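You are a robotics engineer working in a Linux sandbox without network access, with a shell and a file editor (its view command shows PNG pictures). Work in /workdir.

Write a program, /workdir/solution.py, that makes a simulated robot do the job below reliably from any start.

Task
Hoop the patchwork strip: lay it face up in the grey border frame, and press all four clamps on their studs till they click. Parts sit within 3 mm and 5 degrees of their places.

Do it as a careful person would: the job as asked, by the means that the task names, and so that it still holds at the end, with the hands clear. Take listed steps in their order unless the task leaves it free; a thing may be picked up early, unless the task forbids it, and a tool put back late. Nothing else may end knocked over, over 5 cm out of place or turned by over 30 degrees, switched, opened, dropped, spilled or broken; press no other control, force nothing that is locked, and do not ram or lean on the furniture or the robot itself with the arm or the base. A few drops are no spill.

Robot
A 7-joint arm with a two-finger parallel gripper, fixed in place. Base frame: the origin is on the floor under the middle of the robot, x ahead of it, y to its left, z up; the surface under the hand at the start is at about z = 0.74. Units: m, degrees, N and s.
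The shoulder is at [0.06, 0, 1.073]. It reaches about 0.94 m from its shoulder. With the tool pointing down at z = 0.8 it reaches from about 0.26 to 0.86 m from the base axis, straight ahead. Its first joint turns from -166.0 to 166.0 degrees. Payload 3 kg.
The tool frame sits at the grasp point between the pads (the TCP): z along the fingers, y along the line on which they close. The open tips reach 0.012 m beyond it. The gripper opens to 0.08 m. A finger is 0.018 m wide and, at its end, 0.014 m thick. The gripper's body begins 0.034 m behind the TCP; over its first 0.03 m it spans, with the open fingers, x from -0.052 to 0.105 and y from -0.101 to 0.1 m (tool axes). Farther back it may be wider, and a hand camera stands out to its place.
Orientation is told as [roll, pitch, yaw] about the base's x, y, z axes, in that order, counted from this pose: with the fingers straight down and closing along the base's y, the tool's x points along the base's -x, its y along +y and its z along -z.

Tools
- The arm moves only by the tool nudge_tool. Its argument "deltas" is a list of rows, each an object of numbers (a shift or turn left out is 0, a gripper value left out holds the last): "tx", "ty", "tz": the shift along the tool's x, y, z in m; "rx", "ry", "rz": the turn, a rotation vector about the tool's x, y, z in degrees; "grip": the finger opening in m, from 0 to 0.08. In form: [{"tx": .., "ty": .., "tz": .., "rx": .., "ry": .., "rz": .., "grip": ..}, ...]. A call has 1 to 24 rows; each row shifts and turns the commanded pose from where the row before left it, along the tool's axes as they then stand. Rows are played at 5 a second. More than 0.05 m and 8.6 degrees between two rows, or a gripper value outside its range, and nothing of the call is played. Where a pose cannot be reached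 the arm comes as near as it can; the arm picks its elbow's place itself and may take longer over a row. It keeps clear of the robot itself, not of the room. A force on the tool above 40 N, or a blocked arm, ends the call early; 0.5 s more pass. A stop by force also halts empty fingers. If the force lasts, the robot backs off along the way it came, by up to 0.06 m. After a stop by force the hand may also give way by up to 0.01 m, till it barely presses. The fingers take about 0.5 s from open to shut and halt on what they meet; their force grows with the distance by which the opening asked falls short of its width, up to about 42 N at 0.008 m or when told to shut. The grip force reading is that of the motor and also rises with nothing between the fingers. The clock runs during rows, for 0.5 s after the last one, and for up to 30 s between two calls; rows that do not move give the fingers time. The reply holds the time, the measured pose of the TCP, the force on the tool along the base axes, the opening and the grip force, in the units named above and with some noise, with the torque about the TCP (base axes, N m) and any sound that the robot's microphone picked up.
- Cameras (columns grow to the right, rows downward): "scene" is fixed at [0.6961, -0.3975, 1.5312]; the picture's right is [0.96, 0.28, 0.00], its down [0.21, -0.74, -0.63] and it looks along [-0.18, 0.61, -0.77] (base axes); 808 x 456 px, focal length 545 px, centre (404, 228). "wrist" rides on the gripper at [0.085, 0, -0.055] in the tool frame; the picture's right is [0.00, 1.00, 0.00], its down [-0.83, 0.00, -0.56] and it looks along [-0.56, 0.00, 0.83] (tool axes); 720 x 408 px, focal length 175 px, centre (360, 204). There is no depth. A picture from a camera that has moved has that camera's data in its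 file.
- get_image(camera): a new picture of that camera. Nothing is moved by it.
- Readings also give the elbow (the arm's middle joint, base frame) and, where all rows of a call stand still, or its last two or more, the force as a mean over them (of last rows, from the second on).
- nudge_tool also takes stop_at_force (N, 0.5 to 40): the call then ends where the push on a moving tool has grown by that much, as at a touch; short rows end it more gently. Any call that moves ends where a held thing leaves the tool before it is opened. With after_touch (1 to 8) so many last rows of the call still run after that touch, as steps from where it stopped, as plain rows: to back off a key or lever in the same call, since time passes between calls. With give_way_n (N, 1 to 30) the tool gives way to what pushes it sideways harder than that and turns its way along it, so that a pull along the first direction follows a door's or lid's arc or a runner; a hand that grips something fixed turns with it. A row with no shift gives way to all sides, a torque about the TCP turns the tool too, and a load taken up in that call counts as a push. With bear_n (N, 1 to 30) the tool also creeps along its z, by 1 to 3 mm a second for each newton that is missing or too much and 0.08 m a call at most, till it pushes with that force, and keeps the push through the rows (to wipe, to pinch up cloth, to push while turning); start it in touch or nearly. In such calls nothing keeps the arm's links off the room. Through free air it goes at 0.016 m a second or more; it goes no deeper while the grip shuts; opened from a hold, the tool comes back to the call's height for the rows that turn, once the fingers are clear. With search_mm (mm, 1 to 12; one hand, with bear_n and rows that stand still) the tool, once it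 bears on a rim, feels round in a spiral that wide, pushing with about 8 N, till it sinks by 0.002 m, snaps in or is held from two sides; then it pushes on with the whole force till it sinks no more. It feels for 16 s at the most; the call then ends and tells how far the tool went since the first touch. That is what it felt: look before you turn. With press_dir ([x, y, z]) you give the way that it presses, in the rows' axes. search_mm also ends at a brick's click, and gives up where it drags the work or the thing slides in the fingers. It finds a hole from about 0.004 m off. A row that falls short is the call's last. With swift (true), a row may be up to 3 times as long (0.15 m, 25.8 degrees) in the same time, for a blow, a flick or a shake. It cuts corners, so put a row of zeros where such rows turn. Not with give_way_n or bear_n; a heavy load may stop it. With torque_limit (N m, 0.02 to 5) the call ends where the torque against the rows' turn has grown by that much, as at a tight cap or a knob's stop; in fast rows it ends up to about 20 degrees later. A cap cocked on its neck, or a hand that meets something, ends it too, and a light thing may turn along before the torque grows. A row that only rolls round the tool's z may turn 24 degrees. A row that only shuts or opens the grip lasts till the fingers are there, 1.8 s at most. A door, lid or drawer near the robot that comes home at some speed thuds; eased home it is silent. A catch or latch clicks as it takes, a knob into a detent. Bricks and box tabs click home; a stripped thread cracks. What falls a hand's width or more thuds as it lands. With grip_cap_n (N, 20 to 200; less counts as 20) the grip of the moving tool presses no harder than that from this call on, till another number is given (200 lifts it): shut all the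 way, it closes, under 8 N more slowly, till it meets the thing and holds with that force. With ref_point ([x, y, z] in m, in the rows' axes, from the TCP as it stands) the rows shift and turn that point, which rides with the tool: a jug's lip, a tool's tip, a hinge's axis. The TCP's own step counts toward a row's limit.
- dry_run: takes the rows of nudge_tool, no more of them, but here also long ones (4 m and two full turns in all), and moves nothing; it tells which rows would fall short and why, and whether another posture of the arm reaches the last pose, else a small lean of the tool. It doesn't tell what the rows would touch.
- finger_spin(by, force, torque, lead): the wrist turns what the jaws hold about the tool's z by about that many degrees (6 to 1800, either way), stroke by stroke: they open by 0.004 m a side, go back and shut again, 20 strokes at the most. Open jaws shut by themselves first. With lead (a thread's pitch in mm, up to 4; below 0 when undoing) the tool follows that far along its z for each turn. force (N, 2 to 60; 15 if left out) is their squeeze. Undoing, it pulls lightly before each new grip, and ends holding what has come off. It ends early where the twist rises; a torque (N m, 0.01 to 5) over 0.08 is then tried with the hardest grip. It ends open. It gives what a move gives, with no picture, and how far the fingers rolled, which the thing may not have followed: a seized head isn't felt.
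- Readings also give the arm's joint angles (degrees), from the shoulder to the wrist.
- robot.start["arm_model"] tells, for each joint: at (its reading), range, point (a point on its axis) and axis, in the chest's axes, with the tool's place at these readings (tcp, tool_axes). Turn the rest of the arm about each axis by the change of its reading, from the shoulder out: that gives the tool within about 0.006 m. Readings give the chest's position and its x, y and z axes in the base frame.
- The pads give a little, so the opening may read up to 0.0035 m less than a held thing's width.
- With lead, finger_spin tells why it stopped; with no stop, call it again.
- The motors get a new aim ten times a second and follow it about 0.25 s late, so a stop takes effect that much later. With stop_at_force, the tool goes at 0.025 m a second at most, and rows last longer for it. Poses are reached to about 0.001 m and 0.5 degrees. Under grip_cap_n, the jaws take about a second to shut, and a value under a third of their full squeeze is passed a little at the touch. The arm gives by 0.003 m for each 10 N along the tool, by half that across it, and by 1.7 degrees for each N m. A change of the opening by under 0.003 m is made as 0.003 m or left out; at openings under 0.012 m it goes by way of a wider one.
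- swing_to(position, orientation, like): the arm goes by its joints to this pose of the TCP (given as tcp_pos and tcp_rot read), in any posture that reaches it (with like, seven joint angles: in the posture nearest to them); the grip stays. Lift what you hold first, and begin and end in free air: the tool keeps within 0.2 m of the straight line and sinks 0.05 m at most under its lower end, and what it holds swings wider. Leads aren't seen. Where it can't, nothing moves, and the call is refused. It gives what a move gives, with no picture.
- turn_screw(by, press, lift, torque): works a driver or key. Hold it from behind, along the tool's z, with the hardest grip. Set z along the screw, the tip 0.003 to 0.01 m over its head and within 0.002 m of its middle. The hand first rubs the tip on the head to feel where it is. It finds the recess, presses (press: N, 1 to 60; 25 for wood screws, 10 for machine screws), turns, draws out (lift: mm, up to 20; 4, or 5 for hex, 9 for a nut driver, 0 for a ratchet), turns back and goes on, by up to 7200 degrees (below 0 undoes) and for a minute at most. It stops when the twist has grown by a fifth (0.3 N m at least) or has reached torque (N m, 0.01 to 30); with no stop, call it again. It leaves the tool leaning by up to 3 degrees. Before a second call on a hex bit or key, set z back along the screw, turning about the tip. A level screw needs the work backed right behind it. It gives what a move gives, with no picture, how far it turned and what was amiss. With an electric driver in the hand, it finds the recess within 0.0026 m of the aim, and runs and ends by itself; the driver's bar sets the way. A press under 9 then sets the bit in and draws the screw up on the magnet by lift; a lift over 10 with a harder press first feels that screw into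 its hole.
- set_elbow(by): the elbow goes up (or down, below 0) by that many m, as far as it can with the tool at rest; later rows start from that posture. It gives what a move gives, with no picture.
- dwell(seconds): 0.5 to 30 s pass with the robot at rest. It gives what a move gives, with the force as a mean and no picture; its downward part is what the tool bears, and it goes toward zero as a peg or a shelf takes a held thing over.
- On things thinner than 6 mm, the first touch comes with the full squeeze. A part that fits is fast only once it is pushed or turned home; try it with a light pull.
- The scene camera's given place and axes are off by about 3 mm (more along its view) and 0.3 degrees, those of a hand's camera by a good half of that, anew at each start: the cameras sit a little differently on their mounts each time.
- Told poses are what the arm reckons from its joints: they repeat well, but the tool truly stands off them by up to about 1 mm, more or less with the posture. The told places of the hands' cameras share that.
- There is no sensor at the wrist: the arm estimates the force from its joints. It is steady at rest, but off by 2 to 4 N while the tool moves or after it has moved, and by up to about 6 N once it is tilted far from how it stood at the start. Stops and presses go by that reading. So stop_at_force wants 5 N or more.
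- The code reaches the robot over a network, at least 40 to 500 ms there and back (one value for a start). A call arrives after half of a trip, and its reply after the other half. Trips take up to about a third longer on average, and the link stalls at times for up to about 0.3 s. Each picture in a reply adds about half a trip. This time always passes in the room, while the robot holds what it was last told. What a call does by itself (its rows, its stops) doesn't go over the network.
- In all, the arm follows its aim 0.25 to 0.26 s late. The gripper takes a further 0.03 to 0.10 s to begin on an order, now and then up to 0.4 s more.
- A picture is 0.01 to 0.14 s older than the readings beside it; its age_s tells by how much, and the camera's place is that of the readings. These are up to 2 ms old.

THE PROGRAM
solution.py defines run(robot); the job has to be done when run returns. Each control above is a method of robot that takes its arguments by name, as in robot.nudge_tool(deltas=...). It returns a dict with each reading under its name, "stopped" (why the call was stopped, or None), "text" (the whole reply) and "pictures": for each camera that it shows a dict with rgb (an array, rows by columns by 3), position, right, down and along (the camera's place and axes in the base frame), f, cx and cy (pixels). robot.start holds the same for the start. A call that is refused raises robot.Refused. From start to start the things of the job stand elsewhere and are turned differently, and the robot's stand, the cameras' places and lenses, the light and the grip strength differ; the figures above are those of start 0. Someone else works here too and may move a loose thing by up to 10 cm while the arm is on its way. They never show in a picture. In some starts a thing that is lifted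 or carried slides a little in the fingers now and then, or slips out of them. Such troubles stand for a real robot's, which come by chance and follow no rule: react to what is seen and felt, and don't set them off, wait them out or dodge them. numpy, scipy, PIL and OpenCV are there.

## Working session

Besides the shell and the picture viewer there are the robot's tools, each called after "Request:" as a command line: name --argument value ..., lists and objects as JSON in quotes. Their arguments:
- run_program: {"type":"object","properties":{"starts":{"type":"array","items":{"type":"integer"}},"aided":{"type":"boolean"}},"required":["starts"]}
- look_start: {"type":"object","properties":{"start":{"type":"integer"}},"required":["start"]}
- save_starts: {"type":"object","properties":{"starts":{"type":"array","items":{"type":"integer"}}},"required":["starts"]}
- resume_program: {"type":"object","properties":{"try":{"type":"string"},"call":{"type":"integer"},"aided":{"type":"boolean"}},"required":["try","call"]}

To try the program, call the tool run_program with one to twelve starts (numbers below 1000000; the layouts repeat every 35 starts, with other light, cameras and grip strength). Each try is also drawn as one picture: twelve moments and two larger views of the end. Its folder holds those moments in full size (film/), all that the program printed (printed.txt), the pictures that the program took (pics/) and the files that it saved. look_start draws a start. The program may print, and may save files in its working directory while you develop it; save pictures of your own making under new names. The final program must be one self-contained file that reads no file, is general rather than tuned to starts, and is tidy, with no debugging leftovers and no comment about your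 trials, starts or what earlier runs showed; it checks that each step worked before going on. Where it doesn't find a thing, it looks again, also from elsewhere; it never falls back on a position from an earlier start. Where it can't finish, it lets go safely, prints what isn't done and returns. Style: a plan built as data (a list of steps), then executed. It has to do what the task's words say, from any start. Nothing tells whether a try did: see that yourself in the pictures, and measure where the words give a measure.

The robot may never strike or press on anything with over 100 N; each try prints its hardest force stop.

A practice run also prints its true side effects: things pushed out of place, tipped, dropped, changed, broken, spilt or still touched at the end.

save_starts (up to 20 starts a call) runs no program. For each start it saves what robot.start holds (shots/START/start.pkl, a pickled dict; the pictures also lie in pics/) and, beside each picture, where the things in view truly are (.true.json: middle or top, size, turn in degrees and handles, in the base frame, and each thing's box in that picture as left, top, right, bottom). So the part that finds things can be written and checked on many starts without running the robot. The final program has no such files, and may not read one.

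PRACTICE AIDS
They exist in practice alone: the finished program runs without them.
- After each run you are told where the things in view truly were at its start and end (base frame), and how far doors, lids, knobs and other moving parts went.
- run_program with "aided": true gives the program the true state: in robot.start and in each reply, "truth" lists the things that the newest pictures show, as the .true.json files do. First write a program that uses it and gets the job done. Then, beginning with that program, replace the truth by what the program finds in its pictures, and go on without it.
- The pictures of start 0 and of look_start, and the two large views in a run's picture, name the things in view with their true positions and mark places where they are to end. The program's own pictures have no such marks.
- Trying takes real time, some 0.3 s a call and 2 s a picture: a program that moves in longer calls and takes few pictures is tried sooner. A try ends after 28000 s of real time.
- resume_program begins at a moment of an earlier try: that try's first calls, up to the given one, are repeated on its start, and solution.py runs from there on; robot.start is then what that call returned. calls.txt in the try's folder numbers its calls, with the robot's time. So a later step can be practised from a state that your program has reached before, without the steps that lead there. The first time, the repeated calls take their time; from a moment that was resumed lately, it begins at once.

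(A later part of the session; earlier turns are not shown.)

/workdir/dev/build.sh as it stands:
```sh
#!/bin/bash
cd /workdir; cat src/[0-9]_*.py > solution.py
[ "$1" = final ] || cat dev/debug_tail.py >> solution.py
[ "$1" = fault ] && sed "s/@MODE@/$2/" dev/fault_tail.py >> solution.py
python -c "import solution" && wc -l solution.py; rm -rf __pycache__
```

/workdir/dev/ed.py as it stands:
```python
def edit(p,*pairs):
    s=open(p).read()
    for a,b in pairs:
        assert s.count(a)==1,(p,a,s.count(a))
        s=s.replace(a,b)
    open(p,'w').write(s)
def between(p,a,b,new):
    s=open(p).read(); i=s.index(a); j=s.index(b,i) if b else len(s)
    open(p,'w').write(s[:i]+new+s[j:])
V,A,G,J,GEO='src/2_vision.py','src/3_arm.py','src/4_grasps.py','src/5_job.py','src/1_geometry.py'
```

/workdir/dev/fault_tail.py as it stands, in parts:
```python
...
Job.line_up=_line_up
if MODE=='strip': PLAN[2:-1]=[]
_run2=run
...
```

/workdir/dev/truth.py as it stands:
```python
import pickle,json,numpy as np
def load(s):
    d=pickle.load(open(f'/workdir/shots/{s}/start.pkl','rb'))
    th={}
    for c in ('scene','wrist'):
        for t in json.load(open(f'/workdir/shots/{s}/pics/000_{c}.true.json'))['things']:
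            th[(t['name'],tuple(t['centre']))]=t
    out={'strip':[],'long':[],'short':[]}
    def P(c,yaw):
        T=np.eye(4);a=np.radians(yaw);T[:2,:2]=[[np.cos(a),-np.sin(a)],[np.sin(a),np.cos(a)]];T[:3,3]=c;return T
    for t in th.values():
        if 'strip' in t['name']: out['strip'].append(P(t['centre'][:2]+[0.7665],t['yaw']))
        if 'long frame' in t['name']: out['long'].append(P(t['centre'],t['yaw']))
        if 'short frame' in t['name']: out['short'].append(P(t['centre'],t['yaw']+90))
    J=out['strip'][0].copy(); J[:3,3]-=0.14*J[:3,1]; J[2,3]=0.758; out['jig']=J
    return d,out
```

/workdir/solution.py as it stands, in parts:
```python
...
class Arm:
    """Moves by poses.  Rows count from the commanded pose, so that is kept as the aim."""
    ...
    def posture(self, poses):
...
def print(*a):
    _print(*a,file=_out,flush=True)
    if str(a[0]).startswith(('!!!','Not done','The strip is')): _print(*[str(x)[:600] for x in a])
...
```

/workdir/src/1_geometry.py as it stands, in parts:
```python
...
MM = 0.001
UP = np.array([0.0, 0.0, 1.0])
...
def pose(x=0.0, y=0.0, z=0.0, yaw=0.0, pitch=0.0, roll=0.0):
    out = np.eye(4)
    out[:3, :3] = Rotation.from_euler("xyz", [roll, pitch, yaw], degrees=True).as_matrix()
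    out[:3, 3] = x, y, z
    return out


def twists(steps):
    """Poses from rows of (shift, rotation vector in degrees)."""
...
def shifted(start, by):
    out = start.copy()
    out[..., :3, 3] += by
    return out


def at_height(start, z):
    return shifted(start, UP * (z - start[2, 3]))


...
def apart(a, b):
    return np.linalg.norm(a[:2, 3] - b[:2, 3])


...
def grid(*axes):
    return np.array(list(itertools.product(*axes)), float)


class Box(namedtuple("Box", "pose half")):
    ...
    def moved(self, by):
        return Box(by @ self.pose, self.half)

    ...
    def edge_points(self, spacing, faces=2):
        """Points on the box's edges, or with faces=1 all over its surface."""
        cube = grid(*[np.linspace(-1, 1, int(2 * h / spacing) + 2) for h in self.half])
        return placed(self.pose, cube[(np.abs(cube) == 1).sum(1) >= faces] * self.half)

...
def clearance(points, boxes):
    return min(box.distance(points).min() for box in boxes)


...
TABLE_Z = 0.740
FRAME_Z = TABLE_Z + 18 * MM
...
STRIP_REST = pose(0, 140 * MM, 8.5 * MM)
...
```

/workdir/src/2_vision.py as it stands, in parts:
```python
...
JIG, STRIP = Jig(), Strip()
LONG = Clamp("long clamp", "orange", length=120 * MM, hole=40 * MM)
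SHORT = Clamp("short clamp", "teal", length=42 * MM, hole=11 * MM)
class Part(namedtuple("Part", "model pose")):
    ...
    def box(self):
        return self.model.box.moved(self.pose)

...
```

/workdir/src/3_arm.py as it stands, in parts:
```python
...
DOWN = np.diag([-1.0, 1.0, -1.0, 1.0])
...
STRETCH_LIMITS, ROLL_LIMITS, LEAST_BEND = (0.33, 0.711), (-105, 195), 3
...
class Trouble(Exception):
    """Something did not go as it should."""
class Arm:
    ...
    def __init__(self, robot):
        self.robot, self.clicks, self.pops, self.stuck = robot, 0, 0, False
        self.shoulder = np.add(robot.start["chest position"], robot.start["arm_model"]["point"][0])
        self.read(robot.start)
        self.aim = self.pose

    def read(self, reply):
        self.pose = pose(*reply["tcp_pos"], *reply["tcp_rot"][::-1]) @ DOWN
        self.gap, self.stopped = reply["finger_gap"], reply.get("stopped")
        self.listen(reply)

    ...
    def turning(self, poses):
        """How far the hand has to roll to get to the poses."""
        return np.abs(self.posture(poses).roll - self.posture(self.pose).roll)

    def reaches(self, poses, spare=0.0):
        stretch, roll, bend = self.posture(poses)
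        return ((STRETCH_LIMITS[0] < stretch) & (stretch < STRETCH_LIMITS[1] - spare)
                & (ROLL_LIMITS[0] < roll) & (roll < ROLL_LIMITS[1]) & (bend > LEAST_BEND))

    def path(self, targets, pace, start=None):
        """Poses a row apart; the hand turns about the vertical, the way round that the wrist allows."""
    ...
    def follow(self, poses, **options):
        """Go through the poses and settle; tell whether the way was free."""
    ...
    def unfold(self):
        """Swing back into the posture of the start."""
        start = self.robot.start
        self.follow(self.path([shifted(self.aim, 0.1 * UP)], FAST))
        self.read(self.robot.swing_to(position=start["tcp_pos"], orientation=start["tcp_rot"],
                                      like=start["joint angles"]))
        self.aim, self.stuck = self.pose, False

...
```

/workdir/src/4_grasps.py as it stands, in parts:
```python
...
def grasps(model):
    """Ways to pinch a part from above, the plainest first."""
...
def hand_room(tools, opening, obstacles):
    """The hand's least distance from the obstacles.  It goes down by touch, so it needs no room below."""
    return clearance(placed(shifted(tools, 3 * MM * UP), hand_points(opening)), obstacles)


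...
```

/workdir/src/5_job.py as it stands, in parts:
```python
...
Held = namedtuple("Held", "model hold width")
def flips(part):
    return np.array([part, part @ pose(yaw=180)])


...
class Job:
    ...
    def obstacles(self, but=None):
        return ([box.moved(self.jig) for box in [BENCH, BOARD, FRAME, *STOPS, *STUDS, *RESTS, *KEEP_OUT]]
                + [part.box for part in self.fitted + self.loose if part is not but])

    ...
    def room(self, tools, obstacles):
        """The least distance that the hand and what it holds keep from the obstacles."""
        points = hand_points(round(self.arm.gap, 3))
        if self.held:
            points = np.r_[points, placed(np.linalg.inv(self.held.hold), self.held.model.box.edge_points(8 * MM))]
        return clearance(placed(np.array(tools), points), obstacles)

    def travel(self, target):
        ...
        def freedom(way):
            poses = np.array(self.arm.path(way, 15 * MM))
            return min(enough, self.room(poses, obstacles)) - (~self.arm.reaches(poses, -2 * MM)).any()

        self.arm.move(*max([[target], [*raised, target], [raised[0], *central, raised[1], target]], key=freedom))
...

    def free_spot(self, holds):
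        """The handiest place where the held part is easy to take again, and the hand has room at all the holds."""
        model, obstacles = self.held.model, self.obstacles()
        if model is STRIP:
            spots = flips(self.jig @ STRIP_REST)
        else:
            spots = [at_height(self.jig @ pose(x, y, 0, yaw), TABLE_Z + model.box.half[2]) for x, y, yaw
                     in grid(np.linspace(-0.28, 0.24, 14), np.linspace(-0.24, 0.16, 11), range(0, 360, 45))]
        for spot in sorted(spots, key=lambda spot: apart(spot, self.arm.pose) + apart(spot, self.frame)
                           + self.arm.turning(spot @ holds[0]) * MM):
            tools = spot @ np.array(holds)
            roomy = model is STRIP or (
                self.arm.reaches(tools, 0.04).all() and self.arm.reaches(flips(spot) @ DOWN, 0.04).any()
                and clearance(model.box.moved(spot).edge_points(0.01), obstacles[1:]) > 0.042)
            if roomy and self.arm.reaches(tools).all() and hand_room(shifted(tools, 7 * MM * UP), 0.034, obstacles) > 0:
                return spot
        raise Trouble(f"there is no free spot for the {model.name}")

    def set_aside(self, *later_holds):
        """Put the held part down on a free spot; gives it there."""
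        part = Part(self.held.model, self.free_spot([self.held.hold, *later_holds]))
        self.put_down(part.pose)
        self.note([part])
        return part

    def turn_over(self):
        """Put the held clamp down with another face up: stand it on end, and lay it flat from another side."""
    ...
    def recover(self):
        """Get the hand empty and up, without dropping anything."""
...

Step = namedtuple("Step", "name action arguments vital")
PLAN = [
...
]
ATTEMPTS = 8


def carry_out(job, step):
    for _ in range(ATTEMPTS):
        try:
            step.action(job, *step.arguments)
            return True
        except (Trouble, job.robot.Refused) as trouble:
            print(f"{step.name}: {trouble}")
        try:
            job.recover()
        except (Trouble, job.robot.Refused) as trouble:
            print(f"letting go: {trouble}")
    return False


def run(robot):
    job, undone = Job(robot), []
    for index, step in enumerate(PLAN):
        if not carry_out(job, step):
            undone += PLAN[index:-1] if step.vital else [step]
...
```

Request:
run_program --starts '[38,40,11,55]'

```text
start 38: the program ran to its end; ended at 1009 s after 394 calls; force stops 2, the hardest at 50 N; side effects: none; picture: runs/025_start38/film.png
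truly, at the start (base frame, m): patchwork strip middle [0.753, 0.087, 0.766], turned -90.0 degrees; long frame clamp middle [0.784, 0.306, 0.747], turned 167.0 degrees; long frame clamp middle [0.584, -0.108, 0.747], turned 69.0 degrees; short frame clamp middle [0.603, 0.225, 0.747], turned 93.0 degrees; short frame clamp middle [0.695, -0.099, 0.747], turned 70.0 degrees; border frame middle [0.613, 0.087, 0.758], turned -90.0 degrees
truly, at the end (base frame, m): patchwork strip middle [0.614, 0.087, 0.756], turned -90.0 degrees; long frame clamp middle [0.579, 0.086, 0.765], turned 90.0 degrees; long frame clamp middle [0.647, 0.086, 0.765], turned 90.0 degrees; short frame clamp middle [0.613, 0.0, 0.765], turned 91.0 degrees; short frame clamp middle [0.613, 0.173, 0.765], turned 90.0 degrees; border frame middle [0.613, 0.086, 0.758], turned -90.0 degrees; number ring middle [0.632, -0.243, 0.76], turned -90.0 degrees; thumb nut middle [0.58, -0.243, 0.762], turned -90.0 degrees; tension spring middle [0.684, -0.243, 0.766], turned -90.0 degrees; parts board middle [0.658, -0.243, 0.752], turned 0.0 degrees; spring cup middle [0.736, -0.243, 0.76], turned -90.0 degrees; tensioner block middle [0.648, -0.383, 0.788], turned -90.0 degrees
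!!!!! 137.5 INJECTED roll 90 of long clamp
!!!!! 247.2 the arm was stopped: stopped in row 6: the held thing left the tool; the commanded pose is now the measured one
!!!!! 430.2 the long clamp did not click
!!!!! 543.0 the arm did not get there
!!!!! 721.6 INJECTED roll 180 of short clamp
!!!!! 868.8 INJECTED roll -90 of short clamp
!!! clicks 4 pops 0 searches 1 smooth 0 aside 13 drag 0 tip-press 3 turned 3
The strip is hooped.

start 40: the program ran to its end; ended at 994 s after 421 calls; force stops 4, the hardest at 51 N; side effects: none; picture: runs/025_start40/film.png
truly, at the start (base frame, m): patchwork strip middle [0.753, 0.087, 0.766], turned -90.0 degrees; long frame clamp middle [0.715, -0.12, 0.747], turned 148.0 degrees; long frame clamp middle [0.497, 0.03, 0.747], turned 100.0 degrees; short frame clamp middle [0.835, 0.071, 0.747], turned 95.0 degrees; short frame clamp middle [0.812, 0.288, 0.747], turned -175.0 degrees; thumb nut middle [0.58, -0.243, 0.762], turned -90.0 degrees; number ring middle [0.632, -0.243, 0.76], turned -90.0 degrees; parts board middle [0.658, -0.243, 0.752], turned 0.0 degrees; tensioner block middle [0.648, -0.383, 0.788], turned -90.0 degrees; tension spring middle [0.684, -0.243, 0.766], turned -90.0 degrees
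truly, at the end (base frame, m): patchwork strip middle [0.614, 0.087, 0.756], turned -90.0 degrees; long frame clamp middle [0.648, 0.086, 0.765], turned 90.0 degrees; long frame clamp middle [0.58, 0.086, 0.765], turned -90.0 degrees; short frame clamp middle [0.614, 0.173, 0.765], turned 90.0 degrees; short frame clamp middle [0.614, 0.0, 0.765], turned -88.0 degrees; border frame middle [0.614, 0.086, 0.758], turned -90.0 degrees; number ring middle [0.632, -0.243, 0.76], turned -90.0 degrees; thumb nut middle [0.58, -0.243, 0.762], turned -90.0 degrees; tension spring middle [0.684, -0.243, 0.766], turned -90.0 degrees; parts board middle [0.658, -0.243, 0.752], turned 0.0 degrees; spring cup middle [0.736, -0.243, 0.76], turned -90.0 degrees; tensioner block middle [0.648, -0.383, 0.788], turned -90.0 degrees
!!!!! 99.2 the arm did not get there
!!!!! 252.0 the arm did not get there
!!!!! 328.2 the long clamp is not where it was
!!!!! 367.2 the long clamp is not where it was
!!!!! 518.0 INJECTED roll 180 of short clamp
!!!!! 670.5 the short clamp did not click
!!!!! 792.1 INJECTED roll 180 of short clamp
!!!!! 953.0 the short clamp did not click
!!! clicks 4 pops 0 searches 2 smooth 0 aside 10 drag 0 tip-press 6 turned 2
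The strip is hooped.

start 11: the program ran to its end; ended at 1081 s after 542 calls; force stops 3, the hardest at 44 N; side effects: hoop short is still touched; picture: runs/025_start11/film.png
truly, at the start (base frame, m): patchwork strip middle [0.382, -0.683, 0.766], turned -135.0 degrees; long frame clamp middle [0.538, -0.577, 0.747], turned 162.0 degrees; long frame clamp middle [0.164, -0.801, 0.747], turned -81.0 degrees; short frame clamp middle [0.207, -0.41, 0.747], turned 170.0 degrees; short frame clamp middle [0.095, -0.716, 0.747], turned -58.0 degrees
truly, at the end (base frame, m): patchwork strip middle [0.283, -0.586, 0.756], turned -135.0 degrees; long frame clamp middle [0.307, -0.609, 0.765], turned -135.0 degrees; long frame clamp middle [0.259, -0.561, 0.765], turned 45.0 degrees; short frame clamp middle [0.213, -0.428, 0.933], turned 34.0 degrees; short frame clamp middle [0.344, -0.524, 0.765], turned -135.0 degrees; border frame middle [0.283, -0.585, 0.758], turned -135.0 degrees; thumb nut middle [0.026, -0.794, 0.762], turned -135.0 degrees
!!!!! 95.1 the arm did not get there
!!!!! 156.6 no long clamp is to be seen
!!!!! 193.2 the fingers met something on the way to the long clamp on its side
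!!!!! 392.3 INJECTED roll 90 of long clamp
!!!!! 596.6 INJECTED roll -90 of short clamp
!!!!! 802.3 INJECTED roll 90 of short clamp
!!!!! 1036.4 the arm did not get there
!!!!! 1040.2 the arm did not get there
!!!!! 1043.3 the arm did not get there
!!!!! 1046.4 the arm did not get there
!!!!! 1049.7 the arm did not get there
!!!!! 1053.1 the arm did not get there
!!!!! 1055.3 the arm was stopped: stopped in row 3: the force on the tool passed its limit at 40 N (the readings are from after the stop); the commanded pose is now the measured one
!!!!! 1058.5 the arm did not get there
!!!!! 1061.7 the arm did not get there
!!!!! 1064.9 the arm did not get there
!!!!! 1068.1 the arm did not get there
!!!!! 1071.2 the arm did not get there
!!!!! 1074.4 the arm did not get there
!!!!! 1077.4 the arm did not get there
!!!!! 1080.4 the arm did not get there
Not done: press on the right short clamp; take the hand away

start 55: the program ran to its end; ended at 1103 s after 468 calls; force stops 3, the hardest at 46 N; side effects: none; picture: runs/025_start55/film.png
truly, at the start (base frame, m): patchwork strip middle [0.753, 0.387, 0.766], turned -90.0 degrees; long frame clamp middle [0.426, 0.6, 0.747], turned 126.0 degrees; long frame clamp middle [0.499, 0.197, 0.747], turned -17.0 degrees; short frame clamp middle [0.587, 0.612, 0.747], turned 126.0 degrees; short frame clamp middle [0.672, 0.165, 0.747], turned -87.0 degrees; thumb nut middle [0.58, 0.057, 0.762], turned -90.0 degrees; number ring middle [0.632, 0.057, 0.76], turned -90.0 degrees; tension spring middle [0.684, 0.057, 0.766], turned -90.0 degrees; parts board middle [0.658, 0.057, 0.752], turned 0.0 degrees; tensioner block middle [0.648, -0.083, 0.788], turned -90.0 degrees; spring cup middle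 [0.736, 0.057, 0.76], turned -90.0 degrees
truly, at the end (base frame, m): patchwork strip middle [0.613, 0.388, 0.756], turned -90.0 degrees; long frame clamp middle [0.579, 0.388, 0.765], turned 90.0 degrees; long frame clamp middle [0.647, 0.388, 0.765], turned -90.0 degrees; short frame clamp middle [0.612, 0.474, 0.765], turned -90.0 degrees; short frame clamp middle [0.613, 0.301, 0.765], turned -89.0 degrees; border frame middle [0.613, 0.388, 0.758], turned -90.0 degrees; number ring middle [0.632, 0.057, 0.76], turned -90.0 degrees; thumb nut middle [0.58, 0.057, 0.762], turned -90.0 degrees; tension spring middle [0.684, 0.057, 0.766], turned -90.0 degrees; parts board middle [0.658, 0.057, 0.752], turned 0.0 degrees; spring cup middle [0.736, 0.057, 0.76], turned -90.0 degrees; tensioner block middle [0.648, -0.083, 0.788], turned -90.0 degrees
!!!!! 132.0 INJECTED roll 90 of long clamp
!!!!! 367.5 INJECTED roll -90 of long clamp
!!!!! 585.1 INJECTED roll 180 of short clamp
!!!!! 751.5 the short clamp did not click
!!!!! 888.8 INJECTED roll 180 of short clamp
!!!!! 1052.2 the short clamp did not click
!!! clicks 4 pops 0 searches 3 smooth 0 aside 16 drag 0 tip-press 6 turned 4
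The strip is hooped.
```

```bash
cd /workdir && for x in 38:543 40:99 40:252 11:95 11:1036; do echo == $x; grep -B7 -m1 "^!!!!! ${x#*:}" runs/025_start${x%:*}/log.txt | cut -c1-175; done; grep -A8 -m1 "^!!!!! 1036" runs/025_start11/log.txt | cut -c1-260
```

```text
== 38:543
527.1 put_down/travel/move/follow n18  [0.483, 0.3376, 0.8973] [0.3, -43.2, -45.6] e[-0.8, -0.0, 0.4]/0.6 F[3.0, -1.6, -0.5] g0.021/45.6 
531.2 bring/put_down/lower/follow n17 [6] [0.4831, 0.3381, 0.8581] [0.3, -43.1, -45.6] e[-0.7, 0.5, 2.2]/0.6 F[1.8, 0.0, 2.4] g0.021/46.0 TOUCH16
532.8 bring/put_down/release/grip n2 [200] [0.4831, 0.3381, 0.8581] [0.3, -43.1, -45.6] e[-0.7, 0.5, 0.0]/0.6 F[1.9, -0.2, 2.0] g0.03/0.0 
535.2 release/rise/move/follow n7  [0.4827, 0.3378, 0.9033] [0.3, -43.1, -45.6] e[-1.1, 0.2, 0.2]/0.6 F[1.1, 0.1, -0.1] g0.03/0.0 
540.6 hover/travel/move/follow n22  [0.4887, 0.3352, 0.907] [-1.9, -42.5, 97.8] e[-3.7, 0.7, -1.8]/14.5 F[1.8, -0.6, -0.9] g0.03/0.0 
541.8 hover/travel/move/follow n18  [0.4874, 0.336, 0.9056] [-1.9, -42.5, 98.2] e[-11.2, 3.8, -7.3]/127.8 F[2.5, -0.2, -0.6] g0.03/0.0 
543.0 hover/travel/move/follow n18  [0.4874, 0.3358, 0.9057] [-2.5, -42.7, 98.6] e[-11.2, 3.6, -7.2]/127.8 F[2.5, -0.5, -0.6] g0.03/0.1 
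!!!!! 543.0 the arm did not get there
== 40:99
90.1 bring/put_down/lower/follow n17 [6] [0.4044, 0.2571, 0.8568] [0.8, -42.9, -45.8] e[0.8, 0.8, 2.1]/0.3 F[-0.6, 0.8, 1.6] g0.0211/38.9 TOUCH16
91.4 bring/put_down/release/grip n2 [200] [0.4044, 0.2572, 0.8568] [0.8, -43.0, -45.8] e[0.8, 0.9, 0.0]/0.3 F[-0.7, 0.8, 0.9] g0.0301/0.0 
93.4 release/rise/move/follow n7  [0.4038, 0.2567, 0.9013] [0.7, -43.0, -45.8] e[0.2, 0.4, -0.5]/0.3 F[-0.9, -0.8, 0.1] g0.0301/0.1 
96.7 hover/travel/move/follow n22  [0.4078, 0.2562, 0.905] [0.6, -42.9, 18.0] e[-3.8, 2.4, -3.1]/89.0 F[-1.3, -1.5, 1.1] g0.0301/0.2 
97.5 hover/travel/move/follow n19  [0.4075, 0.2564, 0.9051] [0.5, -42.9, 18.5] e[-10.3, 4.5, -7.8]/153.7 F[-0.8, -2.8, 0.5] g0.0301/0.1 
98.4 hover/travel/move/follow n22  [0.4076, 0.2563, 0.9063] [0.5, -42.6, 19.6] e[-7.4, 3.2, -4.6]/145.2 F[-0.4, -2.3, 0.2] g0.0301/0.0 
99.2 hover/travel/move/follow n11  [0.4074, 0.2571, 0.9073] [0.4, -42.6, 20.1] e[-10.4, 5.2, -5.6]/155.2 F[-0.3, -2.4, 0.0] g0.0301/0.1 
!!!!! 99.2 the arm did not get there
== 40:252
243.2 bring/put_down/lower/follow n17 [6] [0.4047, 0.2551, 0.8581] [0.4, -42.3, -44.8] e[0.6, -0.5, 2.1]/0.5 F[-0.8, 1.0, 2.2] g0.0211/38.9 TOUCH15
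244.5 bring/put_down/release/grip n2 [200] [0.4047, 0.2551, 0.8581] [0.3, -42.3, -44.8] e[0.6, -0.5, 0.0]/0.4 F[-0.7, 0.8, 1.4] g0.0301/0.1 
246.5 release/rise/move/follow n7  [0.4048, 0.2544, 0.9032] [0.3, -42.3, -44.8] e[0.7, -1.2, 0.1]/0.4 F[-0.8, 0.7, -0.2] g0.0301/0.2 
249.5 hover/travel/move/follow n22  [0.4081, 0.2539, 0.9059] [0.5, -42.4, 18.9] e[-3.9, 0.5, -2.8]/88.2 F[-1.7, -1.8, -1.4] g0.0301/0.2 
250.3 hover/travel/move/follow n19  [0.4075, 0.2541, 0.9058] [0.4, -42.4, 19.9] e[-10.3, 2.2, -7.1]/155.0 F[-2.0, -1.9, -1.2] g0.0301/0.1 
251.2 hover/travel/move/follow n22  [0.4074, 0.2545, 0.9067] [0.4, -41.9, 20.5] e[-7.8, 2.1, -4.5]/149.6 F[-1.7, -1.0, -1.1] g0.0301/0.2 
252.0 hover/travel/move/follow n10  [0.4074, 0.2547, 0.9078] [0.0, -41.9, 21.5] e[-10.4, 2.8, -5.1]/156.4 F[-1.6, -1.5, -0.7] g0.0301/0.1 
!!!!! 252.0 the arm did not get there
== 11:95
79.3 put_down/travel/move/follow n18  [0.0164, -0.6127, 0.8964] [-0.7, -42.5, 0.6] e[-0.1, -0.6, -0.2]/0.2 F[1.7, -0.9, -1.8] g0.0209/47.1 
83.2 bring/put_down/lower/follow n17 [6] [0.0161, -0.6125, 0.8582] [-0.7, -42.4, 0.6] e[-0.4, -0.4, 2.6]/0.2 F[1.7, -2.5, -1.7] g0.0209/47.2 TOUCH17
84.5 bring/put_down/release/grip n2 [200] [0.016, -0.6125, 0.8582] [-0.7, -42.4, 0.6] e[-0.5, -0.4, 0.0]/0.2 F[1.8, -2.4, -2.4] g0.03/0.0 
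86.6 release/rise/move/follow n7  [0.0161, -0.6126, 0.9032] [-0.7, -42.4, 0.6] e[-0.4, -0.5, 0.0]/0.2 F[1.0, -0.3, -3.2] g0.03/0.1 
92.6 hover/travel/move/follow n22  [0.0325, -0.6121, 0.9098] [0.2, -41.7, -141.6] e[-1.5, -0.4, -1.0]/0.5 F[-0.5, 0.1, 0.4] g0.03/0.1 
94.2 hover/travel/move/follow n8  [0.0331, -0.6111, 0.9101] [0.3, -41.8, -141.7] e[-5.7, 0.5, -2.8]/38.7 F[-0.9, -0.3, 0.6] g0.03/0.0 
95.1 hover/travel/move/follow n7  [0.0323, -0.6106, 0.9089] [0.6, -42.2, -142.4] e[-6.5, 1.0, -4.0]/38.2 F[-0.8, -0.7, 1.3] g0.03/0.1 
!!!!! 95.1 the arm did not get there
== 11:1036
1028.9 take/pick/lower/follow n22 [8] [0.262, -0.3788, 0.7796] [0.4, -41.9, -135.3] e[-0.3, -0.2, -0.3]/0.4 F[-0.9, -1.9, 0.5] g0.0338/0.0 
1030.2 turn_over/take/pick/grip n2 [60] [0.262, -0.3788, 0.7797] [0.4, -41.9, -135.3] e[-0.3, -0.2, -0.2]/0.4 F[-1.0, -1.3, 0.5] g0.0209/47.0 
1032.1 pick/rise/move/follow n6  [0.262, -0.3788, 0.8171] [0.4, -41.9, -135.3] e[-0.3, -0.2, -0.6]/0.4 F[-1.1, -1.5, 0.6] g0.0209/47.3 
   pic88 turn_over/take/pick/measure_held short clamp (252.6,-387.5,798.2) y-158.6 t89.5 sup 0.80 moved [-0.2, -0.5, -2.6, 0.2, 0.5, 0.1]
   pic88 turn_over/take/pick/measure_held short clamp (252.6,-387.6,798.2) y-153.8 t89.0 sup 0.81 moved [-0.2, -0.6, -2.6, 0.3, 1.0, -0.0]
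1034.3 put_down/travel/move/follow n23  [0.2676, -0.4499, 0.8473] [3.5, -27.1, -136.7] e[25.7, -50.2, 49.1]/74.3 F[-1.8, -0.8, -1.2] g0.0209/47.0 
1036.4 put_down/travel/move/follow n16  [0.2557, -0.427, 0.8247] [7.5, 4.4, -134.5] e[13.8, -27.3, 26.5]/43.4 F[-0.1, -1.8, -1.4] g0.0209/47.4 
!!!!! 1036.4 the arm did not get there
!!!!! 1036.4 the arm did not get there
press on the right short clamp: the arm did not get there
1037.3 recover/unfold/follow n5  [0.2553, -0.4263, 0.8341] [8.2, 4.1, -134.5] e[0.1, 0.2, -89.6]/1.4 F[-0.6, -1.7, -1.7] g0.0209/46.8 
letting go: it found no way there; nothing moved
   pic89 search short clamp 0.60(254.1,-625.2,747.0) y-79.9 t0.0 0.56(312.5,-563.7,747.0) y74.0 t0.0 0.52(326.0,-554.5,747.0) y164.9 t0.0
   pic90 search short clamp 0.70(223.2,-475.4,747.0) y133.7 t0.0 0.66(232.6,-465.9,747.0) y-43.8 t0.0 0.59(247.4,-449.4,747.0) y-34.4 t0.0
1039.3 views_from/travel/move/follow n15  [0.2528, -0.4274, 0.8327] [8.4, 3.6, -131.2] e[55.0, 71.6, -75.3]/86.7 F[0.4, -0.9, -2.5] g0.0209/47.2 
1040.2 views_from/travel/move/follow n14  [0.2503, -0.4284, 0.834] [8.5, 3.1, -127.7] e[52.5, 70.6, -74.0]/83.1 F[-0.3, -1.3, -1.6] g0.0209/47.1 
!!!!! 1040.2 the arm did not get there
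```

```bash
cd /workdir && grep -E " 10(0[0-9]|1[0-9]|2[0-9]|3[0-7])\.[0-9] s" runs/025_start11/calls.txt | tr '\n' ';'; sed -n '/^98[0-9]\./,/^1032/p' runs/025_start11/log.txt | cut -c1-130 | grep -v "^ "; cat src/[0-9]_*.py > solution.py && cat >> solution.py <<'E'

def run(robot):
    arm=Arm(robot); print(robot.start['text'][:700], arm.posture(arm.pose))
    r=robot.nudge_tool(deltas=[{'tz':-0.02}]*5); print(r['text'][:700])
    for p,o in (([0.255,-0.426,0.93],[0,0,-60]),([0.3,-0.4,1.0],[0,0,-50])):
        for like in ({},{'like':[-55,-12,0,134,0,58,0]}):
            try:
                r=robot.swing_to(position=p,orientation=o,**like); print(r['joint angles'])
            except robot.Refused as e: print(e)
E
```

```text
469 1000.6 s nudge_tool;470 1000.8 s get_image;471 1006.6 s nudge_tool;472 1010.5 s nudge_tool;473 1011.6 s nudge_tool;474 1013.6 s nudge_tool;475 1019.3 s nudge_tool;476 1022.6 s nudge_tool;477 1023.8 s nudge_tool;478 1028.9 s nudge_tool;479 1030.2 s nudge_tool;480 1032.1 s nudge_tool;481 1032.2 s get_image;482 1034.3 s nudge_tool;483 1036.4 s nudge_tool;484 1037.3 s nudge_tool;485 1037.6 s get_image;981.6 set_aside/put_down/lower/follow n17 [6] [0.2539, -0.3862, 0.7544] [-0.4, 0.4, 45.5] e[-1.1, -0.8, 2.4]/0.1 F[-1.3, -0.3, -0.
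982.9 set_aside/put_down/release/grip n2 [200] [0.2539, -0.3863, 0.7544] [-0.4, 0.4, 45.5] e[-1.1, -0.9, 0.0]/0.1 F[-1.2, -0.5, -0
984.9 release/rise/move/follow n7  [0.2533, -0.386, 0.7998] [-0.4, 0.4, 45.5] e[-1.7, -0.6, 0.4]/0.1 F[0.1, -1.1, -1.2] g0.03/0.1 
986.2 release/rise/move/follow n3  [0.2538, -0.3858, 0.7997] [-0.4, 0.4, 45.5] e[-1.2, -0.4, 0.3]/0.1 F[-0.7, -1.6, -2.4] g0.03/0.
991.4 hover/travel/move/follow n22  [0.2675, -0.3726, 0.8135] [-0.3, 47.8, 44.3] e[-0.7, 0.1, 0.5]/0.4 F[-1.3, -0.3, 1.8] g0.03/0.
992.4 turn_over/take/hover/grip n2 [200] [0.2675, -0.3726, 0.8135] [-0.3, 47.7, 44.3] e[-0.7, 0.1, 0.5]/0.5 F[-1.3, -0.4, 1.9] g0.
997.5 take/pick/lower/follow n22 [8] [0.2679, -0.3727, 0.758] [-0.3, 47.8, 44.3] e[-0.3, 0.0, -0.0]/0.4 F[-1.7, -1.3, 1.3] g0.0342
998.8 turn_over/take/pick/grip n2 [60] [0.2679, -0.3727, 0.7581] [-0.3, 47.7, 44.3] e[-0.3, 0.0, 0.1]/0.5 F[-1.7, -2.0, 1.2] g0.02
1000.6 pick/rise/move/follow n6  [0.2674, -0.3729, 0.7962] [-0.3, 47.8, 44.3] e[-0.8, -0.2, 0.1]/0.4 F[-1.4, -1.1, -0.1] g0.0209/4
1006.6 put_down/travel/move/follow n24  [0.2458, -0.395, 0.821] [-0.5, -43.1, 45.3] e[-0.6, 0.1, 0.3]/0.3 F[0.5, -1.7, -1.8] g0.02
1010.5 turn_over/put_down/lower/follow n17 [6] [0.2456, -0.3952, 0.7824] [-0.5, -43.1, 45.3] e[-0.8, -0.1, 2.7]/0.3 F[0.6, -1.9, -
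1011.6 turn_over/put_down/release/grip n2 [200] [0.2456, -0.3952, 0.7824] [-0.5, -43.1, 45.3] e[-0.8, -0.1, 0.0]/0.3 F[0.8, -1.8, 
1013.6 release/rise/move/follow n7  [0.2458, -0.3952, 0.827] [-0.5, -43.1, 45.3] e[-0.6, -0.1, -0.4]/0.3 F[-0.7, -1.7, -2.7] g0.03
1019.3 hover/travel/move/follow n22  [0.2561, -0.3848, 0.8328] [0.4, -42.3, -75.3] e[-1.1, -0.9, 0.4]/0.4 F[0.7, -2.0, -0.3] g0.03
1022.6 hover/travel/move/follow n13  [0.2618, -0.3795, 0.8349] [0.4, -41.9, -135.3] e[-0.8, -1.2, -0.0]/0.4 F[-1.3, -0.7, 0.0] g0.
1023.8 turn_over/take/hover/grip n2 [200] [0.2618, -0.3794, 0.8349] [0.4, -41.9, -135.3] e[-0.5, -0.8, -0.1]/0.4 F[-1.4, -0.7, -0.
1028.9 take/pick/lower/follow n22 [8] [0.262, -0.3788, 0.7796] [0.4, -41.9, -135.3] e[-0.3, -0.2, -0.3]/0.4 F[-0.9, -1.9, 0.5] g0.
1030.2 turn_over/take/pick/grip n2 [60] [0.262, -0.3788, 0.7797] [0.4, -41.9, -135.3] e[-0.3, -0.2, -0.2]/0.4 F[-1.0, -1.3, 0.5] g
1032.1 pick/rise/move/follow n6  [0.262, -0.3788, 0.8171] [0.4, -41.9, -135.3] e[-0.3, -0.2, -0.6]/0.4 F[-1.1, -1.5, 0.6] g0.0209/
```

Request:
resume_program --try "025_start11" --call 483

```text
start 11: the program ran to its end; ended at 1038 s after 5 calls; force stops 2, the hardest at 44 N; side effects: hoop short is still touched; picture: runs/026_start11/film.png
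truly, at the start (base frame, m): patchwork strip middle [0.382, -0.683, 0.766], turned -135.0 degrees; long frame clamp middle [0.538, -0.577, 0.747], turned 162.0 degrees; long frame clamp middle [0.164, -0.801, 0.747], turned -81.0 degrees; short frame clamp middle [0.207, -0.41, 0.747], turned 170.0 degrees; short frame clamp middle [0.095, -0.716, 0.747], turned -58.0 degrees
truly, at the end (base frame, m): patchwork strip middle [0.283, -0.586, 0.756], turned -135.0 degrees; long frame clamp middle [0.307, -0.609, 0.765], turned -135.0 degrees; long frame clamp middle [0.259, -0.561, 0.765], turned 45.0 degrees; short frame clamp middle [0.26, -0.424, 0.812], turned -45.0 degrees; short frame clamp middle [0.344, -0.524, 0.765], turned -135.0 degrees; border frame middle [0.283, -0.585, 0.758], turned -135.0 degrees; thumb nut middle [0.026, -0.794, 0.762], turned -135.0 degrees
time_s: 1036.4
tcp_pos: [0.2558, -0.4269, 0.8249]
tcp_rot: [7.5, 4.4, -134.5]
ft_force: [-0.1, -1.8, -1.4]
moment: [0.06, 0.1, 0.09]
finger_gap: 0.0209
finger_force: 47.0
joint angles: [-89.7, 35.5, 26.7, 110.5, 164.8, -32.6, -100.8]
elbow: [0.0978, -0.243, 1.2879]
out of reach, approached as far as the arm can: row 7 (row 7: joint 5, 6 at its end (1 is at the shoulder); short by 0.003 m and 6.0 degrees)
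joints allow a turn about the tool's z of: [210.0, -110.0]
chest position: [0.0002, 0.0002, 1.073]
chest axes: [[1.0, -0.0001, 0.0], [0.0001, 1.0, 0.0], [0.0, 0.0, 1.0]]
stops so far: 2, the hardest at 44 N Posture(stretch=np.float64(0.36671775188232103), roll=np.float64(-65.29764948216716), bend=np.float64(14.007099569836463))
time_s: 1037.3
tcp_pos: [0.2534, -0.4254, 0.833]
tcp_rot: [7.7, 3.9, -134.5]
ft_force: [-0.2, -1.9, -1.9]
moment: [0.06, 0.0, -0.01]
finger_gap: 0.0209
finger_force: 46.8
joint angles: [-90.2, 34.0, 27.1, 111.5, 164.8, -32.8, -100.6]
elbow: [0.097, -0.2381, 1.2939]
out of reach, approached as far as the arm can: row 1 (row 1: joint 5, 6 at its end (1 is at the shoulder); short by 0.011 m and 1.0 degrees)
joints allow a turn about the tool's z of: [210.0, -110.0]
chest position: [0.0003, 0.0003, 1.073]
chest axes: [[1.0, 0.0, 0.0], [0.0, 1.0, -0.0001], [0.0, 0.0001, 1.0]]
stops so far: 2, the hardest at 44 N
it found no way there; nothing moved
it found no way there; nothing moved
it found no way there; nothing moved
it found no way there; nothing moved
```

```bash
cd /workdir && cat > /tmp/e3.py <<'E'
exec(open('dev/ed.py').read())
edit(A,('''        return ((STRETCH_LIMITS[0] < stretch) & (stretch < STRETCH_LIMITS[1] - spare)
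                & (ROLL_LIMITS[0] < roll) & (roll < ROLL_LIMITS[1]) & (bend > LEAST_BEND))''',
'''        return ((STRETCH_LIMITS[0] + 2 * spare < stretch) & (stretch < STRETCH_LIMITS[1] - spare)
                & (ROLL_LIMITS[0] < roll) & (roll < ROLL_LIMITS[1]) & (bend > LEAST_BEND + 250 * spare))'''),
('''        start = self.robot.start
        self.follow(''','''        start, self.stuck = self.robot.start, False
        self.follow('''),('self.aim, self.stuck = self.pose, False','self.aim = self.pose'))
edit(J,('''            return min(enough, self.room(poses, obstacles)) - (~self.arm.reaches(poses, -2 * MM)).any()
''','''            return (self.arm.posture(poses).bend.min() > 0, self.arm.reaches(poses, -2 * MM).all(),
                    min(enough, self.room(poses, obstacles)))
'''))
between(J,'def carry_out(',None,'''def carry_out(job, step):
    for _ in range(ATTEMPTS):
        try:
            job.recover()
            step.action(job, *step.arguments)
            return True
        except (Trouble, job.robot.Refused) as trouble:
            print(f"{step.name}: {trouble}")
    return False


def run(robot):
    job, undone = Job(robot), []
    for step in PLAN:
        if any(name in undone for name in step.needs) or not carry_out(job, step):
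            undone.append(step.name)
    print("Not done: " + "; ".join(undone) if undone else "The strip is hooped.")
''')
between(J,'Step = namedtuple(','ATTEMPTS =','''Step = namedtuple("Step", "name action arguments needs", defaults=((), ()))
FOUND, LAID = "find the frame", "lay the strip in the frame"
PLAN = [
    Step(FOUND, Job.find_jig),
    Step(LAID, Job.lay, (STRIP, pose(z=-1.5 * MM)), [FOUND]),
    Step("press on the far long clamp", Job.clamp, (LONG, pose(0, 34.5 * MM, 7 * MM)), [LAID]),
    Step("press on the near long clamp", Job.clamp, (LONG, pose(0, -34.5 * MM, 7 * MM)), [LAID]),
    Step("press on the left short clamp", Job.clamp, (SHORT, pose(-87 * MM, 0, 7 * MM, yaw=90)), [LAID]),
    Step("press on the right short clamp", Job.clamp, (SHORT, pose(87 * MM, 0, 7 * MM, yaw=90)), [LAID]),
    Step("see that all clamps hold", Job.press_home, (), [LAID]),
    Step("take the hand away", Job.withdraw),
]
''')
E
python /tmp/e3.py && cat > dev/t9.py <<'E'
# offline check of turn_over: spots and ways in all layouts
exec(open('/workdir/dev/lib.py').read())
from truth import load
class R: pass
for s in range(35):
    d,o=load(s); out=''
    for model in (LONG,LONG.shapes[1],SHORT,SHORT.shapes[1]):
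      for yaw in (0,180):
        r=R(); r.start=d; job=Job(r); arm=job.arm; J=job.jig=job.frame=o['jig']
        job.loose=[Part(m,T) for m,k in((LONG,'long'),(SHORT,'short')) for T in o[k]]
        worst=[1,99,1,0]
        def move(*targets,pace=0):
            P=np.array(arm.path(targets,0.01)); p=arm.posture(P)
            if len(targets)>1 or pace==0: worst[0]=min(worst[0],job.room(P,job.obstacles()))
            worst[1]=min(worst[1],p.bend.min()); worst[2]=min(worst[2],p.stretch.min()); worst[3]=max(worst[3],p.stretch.max()); arm.aim=arm.pose=targets[-1]
        def lower(z,*a,**k): arm.aim=arm.pose=at_height(arm.aim,z+(0.003 if job.held else 0))
        def grip(o,f=0): arm.gap=o if o else want[0]
        want=[0]; hv=job.hover
        def hover(part,g): want[0]=g.width-MM; return hv(part,g)
        job.hover=hover; arm.move,arm.lower,arm.grip=move,lower,grip; job.view=lambda:0; job.measure_held=lambda v:0
        g=grasps(model)[0]; arm.aim=arm.pose=J@pose(0,0.03,0.035,yaw)@g.hold; arm.gap=g.width; job.held=Held(model,g.hold,g.width)
        if not arm.reaches(arm.pose): continue
        try: job.turn_over(); out+=f' {worst[0]*1e3:.0f}/{worst[1]:.0f}/{worst[2]*100:.0f}-{worst[3]*100:.0f}'
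        except Trouble as e: out+=' NONE'
    print(s,out)
E
time python dev/t9.py
```

```text
0  9/30/49-59 9/14/44-64 16/28/49-62 15/4/41-61
1  9/37/54-67 9/16/43-62 NONE 15/11/43-63
2  9/18/41-64 9/14/36-60 NONE 21/3/38-60
3  9/19/42-55 9/26/47-61 9/9/44-66 9/9/44-66 17/9/40-52 17/9/47-65 14/3/39-61 15/3/39-61
4  NONE 9/26/48-67 NONE 15/15/44-64
5  9/21/44-58 9/25/47-67 9/9/44-66 9/9/44-66 17/9/40-52 15/16/46-64 14/3/39-60 15/3/39-60
6  NONE 9/25/47-66 NONE 15/15/46-66
7  9/33/50-65 9/14/44-64 15/28/49-64 15/4/41-61
8  NONE 9/11/40-60 NONE 15/3/39-60
9  NONE 9/13/41-61 NONE 15/11/46-67
10  9/31/49-61 9/14/44-64 16/27/49-62 15/4/41-61
11  9/24/46-56 9/24/46-56 9/15/45-66 9/15/45-66 18/26/52-61 18/22/51-58 15/12/45-64 14/12/45-64
12  NONE 9/13/41-61 NONE 21/9/41-61
13  9/33/57-70 9/14/36-60 NONE 21/2/37-60
14  9/21/44-58 9/25/47-61 9/9/44-66 9/9/44-66 16/15/45-60 15/16/46-61 14/3/39-60 15/3/39-60
15  9/32/53-62 9/13/36-58 NONE 15/2/37-58
16  NONE 9/11/40-60 NONE 15/6/40-60
17  9/33/50-67 9/9/38-58 16/32/50-66 15/4/41-61
18  NONE NONE 9/24/45-65 9/24/45-65 NONE NONE 14/16/46-65 14/16/46-65
19  NONE 9/8/37-58 NONE 21/3/38-58
20  NONE 9/13/41-61 NONE 21/9/41-61
21  9/33/50-61 9/14/44-64 15/28/49-64 15/4/41-61
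22  9/10/39-56 9/13/43-59 9/7/45-67 9/7/45-67 17/14/44-63 17/14/44-60 15/2/41-63 14/2/41-63
23  NONE NONE NONE NONE NONE NONE 15/15/46-66 14/15/46-66
24  NONE 9/14/36-60 NONE 15/7/39-61
25  9/18/40-60 9/14/36-60 NONE 21/3/38-60
26  9/21/44-58 9/25/47-67 9/9/44-66 9/9/44-66 16/17/46-64 15/16/46-64 14/3/45-66 14/3/45-66
27  NONE 9/14/44-64 NONE 15/4/41-61
28  NONE NONE 9/13/36-57 9/13/36-57 NONE NONE 16/2/36-57 15/2/36-57
29  9/26/48-58 9/19/47-67 NONE 15/11/46-67
30  9/33/50-67 9/23/48-67 15/28/49-64 15/14/47-67
31  9/21/44-58 9/25/47-67 9/9/44-66 9/9/44-66 17/9/40-52 15/16/46-64 14/3/39-60 15/3/39-60
32  9/21/44-58 9/25/47-61 9/9/44-66 9/9/44-66 17/9/40-52 15/16/46-64 14/3/39-61 15/3/39-61
33  9/19/41-52 9/19/42-63 9/13/36-57 9/13/36-57 16/9/40-55 17/9/40-55 14/3/39-60 15/3/39-60
34  9/32/54-69 9/11/40-60 NONE 15/3/39-60
real	2m39.789s
user	2m38.523s
sys	0m0.515s
```

```bash
cd /workdir && cat > /tmp/e4.py <<'E'
exec(open('dev/ed.py').read())
between(J,'    def free_spot(self, holds):','    def set_aside(','''    def free_spot(self, holds):
        """The handiest place where the held part is easy to take again, and the hand has room at all the holds."""
        model, obstacles = self.held.model, self.obstacles()
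        if model is STRIP:
            spots, spare, berth = flips(self.jig @ STRIP_REST), 0.0, -np.inf
        else:
            places = grid(np.linspace(-0.28, 0.24, 14), np.linspace(-0.24, 0.16, 11),
                          [TABLE_Z - FRAME_Z + model.box.half[2]], [0], [0], range(0, 360, 15))
            spots, spare, berth = self.jig @ twists(places), 0.04, 0.042
            spots = spots[self.arm.reaches(spots @ DOWN, spare) | self.arm.reaches(spots @ pose(yaw=180) @ DOWN, spare)]
        spots = spots[self.arm.reaches(spots[:, None] @ np.array(holds), spare).all(1)]
        effort = apart(spots, self.arm.pose) + apart(spots, self.frame) + self.arm.turning(spots @ holds[0]) * MM
        for spot in spots[np.argsort(effort)]:
            if (clearance(model.box.moved(spot).edge_points(0.01), obstacles[1:]) > berth
                    and hand_room(shifted(spot @ np.array(holds), 7 * MM * UP), 0.034, obstacles) > 0):
                return spot
        raise Trouble(f"there is no free spot for the {model.name}")

''')
edit(GEO,('return np.linalg.norm(a[:2, 3] - b[:2, 3])','return np.linalg.norm(a[..., :2, 3] - b[..., :2, 3], axis=-1)'))
E
python /tmp/e4.py && time python dev/t9.py
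```

```text
0  9/28/49-59 9/15/39-58 16/23/49-62 14/6/38-59
1  9/17/42-56 9/21/42-62 16/26/52-65 14/5/41-62
2  9/13/37-60 9/16/41-61 17/4/37-60 14/11/46-66
3  9/19/42-55 9/26/47-61 9/14/45-65 9/11/45-66 17/9/40-52 17/19/47-65 14/6/41-61 15/6/41-61
4  9/33/54-61 9/8/46-67 17/15/49-60 15/8/47-66
5  9/21/44-58 9/26/47-61 9/14/45-65 9/11/45-66 17/9/40-52 17/23/47-61 14/6/41-61 15/6/41-61
6  9/32/53-67 9/7/45-66 16/26/52-65 15/8/45-66
7  9/23/50-65 9/7/42-63 15/21/49-64 15/6/41-61
8  9/12/39-56 9/17/40-60 17/6/39-56 15/3/38-60
9  9/15/41-63 9/7/40-60 17/11/44-63 15/4/45-67
10  9/31/49-61 9/15/39-58 16/27/49-62 14/6/38-59
11  9/18/40-56 9/16/45-56 9/8/44-65 9/6/43-66 17/12/44-56 17/11/44-56 15/6/43-64 14/6/42-64
12  9/15/41-61 9/22/44-63 22/9/41-61 15/6/38-61
13  9/34/55-67 9/17/37-60 18/6/38-60 21/2/37-60
14  9/21/44-58 9/26/47-61 9/14/45-65 9/11/45-66 16/15/45-60 17/23/47-61 14/6/41-61 15/6/41-61
15  9/18/43-60 9/3/36-58 17/18/50-62 15/4/38-58
16  9/12/39-56 9/17/40-60 17/6/39-56 14/5/41-62
17  9/33/50-65 9/15/39-58 16/32/50-66 14/6/38-59
18  9/17/44-55 9/16/43-55 9/7/43-65 9/5/43-65 16/14/43-58 17/24/47-60 12/4/46-65 12/4/46-65
19  9/14/40-58 9/18/41-60 18/7/40-58 14/7/45-65
20  9/15/41-61 9/22/44-63 22/9/41-61 15/6/38-61
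21  9/16/50-61 9/15/39-58 15/21/49-64 14/6/38-59
22  9/13/43-56 9/15/45-55 9/7/45-67 9/14/41-65 16/17/45-58 17/19/46-60 14/5/43-65 14/3/43-65
23  9/19/45-63 9/19/45-59 9/9/45-66 9/7/44-66 18/14/45-61 17/24/47-60 12/4/46-65 12/4/46-65
24  9/29/53-67 9/5/37-60 17/26/55-66 15/7/39-61
25  9/14/39-60 9/16/41-61 17/13/45-60 21/5/38-60
26  9/21/44-58 9/26/47-61 9/9/44-66 9/9/44-66 16/17/46-64 17/23/47-61 14/5/46-66 14/5/46-66
27  9/15/43-53 9/15/39-58 17/10/42-54 14/6/38-59
28  NONE NONE 9/13/36-57 9/13/36-57 18/7/37-51 18/6/37-50 17/4/36-57 15/4/36-57
29  9/19/47-58 9/10/46-67 17/11/44-65 15/4/45-67
30  9/23/50-65 9/7/44-66 15/21/49-64 15/8/46-66
31  9/21/44-58 9/26/47-61 9/14/45-65 9/11/45-66 17/9/40-52 15/16/46-61 13/8/38-57 13/8/38-57
32  9/21/44-58 9/26/47-61 9/14/45-65 9/11/45-66 17/9/40-52 15/16/46-61 14/6/41-61 15/6/41-61
33  9/19/41-52 9/19/42-50 9/14/45-65 9/14/45-65 16/9/40-50 17/9/40-50 14/6/41-61 15/6/41-61
34  9/12/39-56 9/18/40-60 17/6/39-61 15/3/38-60
real	2m18.729s
user	2m16.235s
sys	0m1.554s
```

```bash
cd /workdir && sed -i "s/if MODE=='strip': PLAN\[2:-1\]=\[\]/if MODE=='strip': PLAN[2:-1]=[]/" dev/fault_tail.py && dev/build.sh fault flip
```

```text
1476 solution.py
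```

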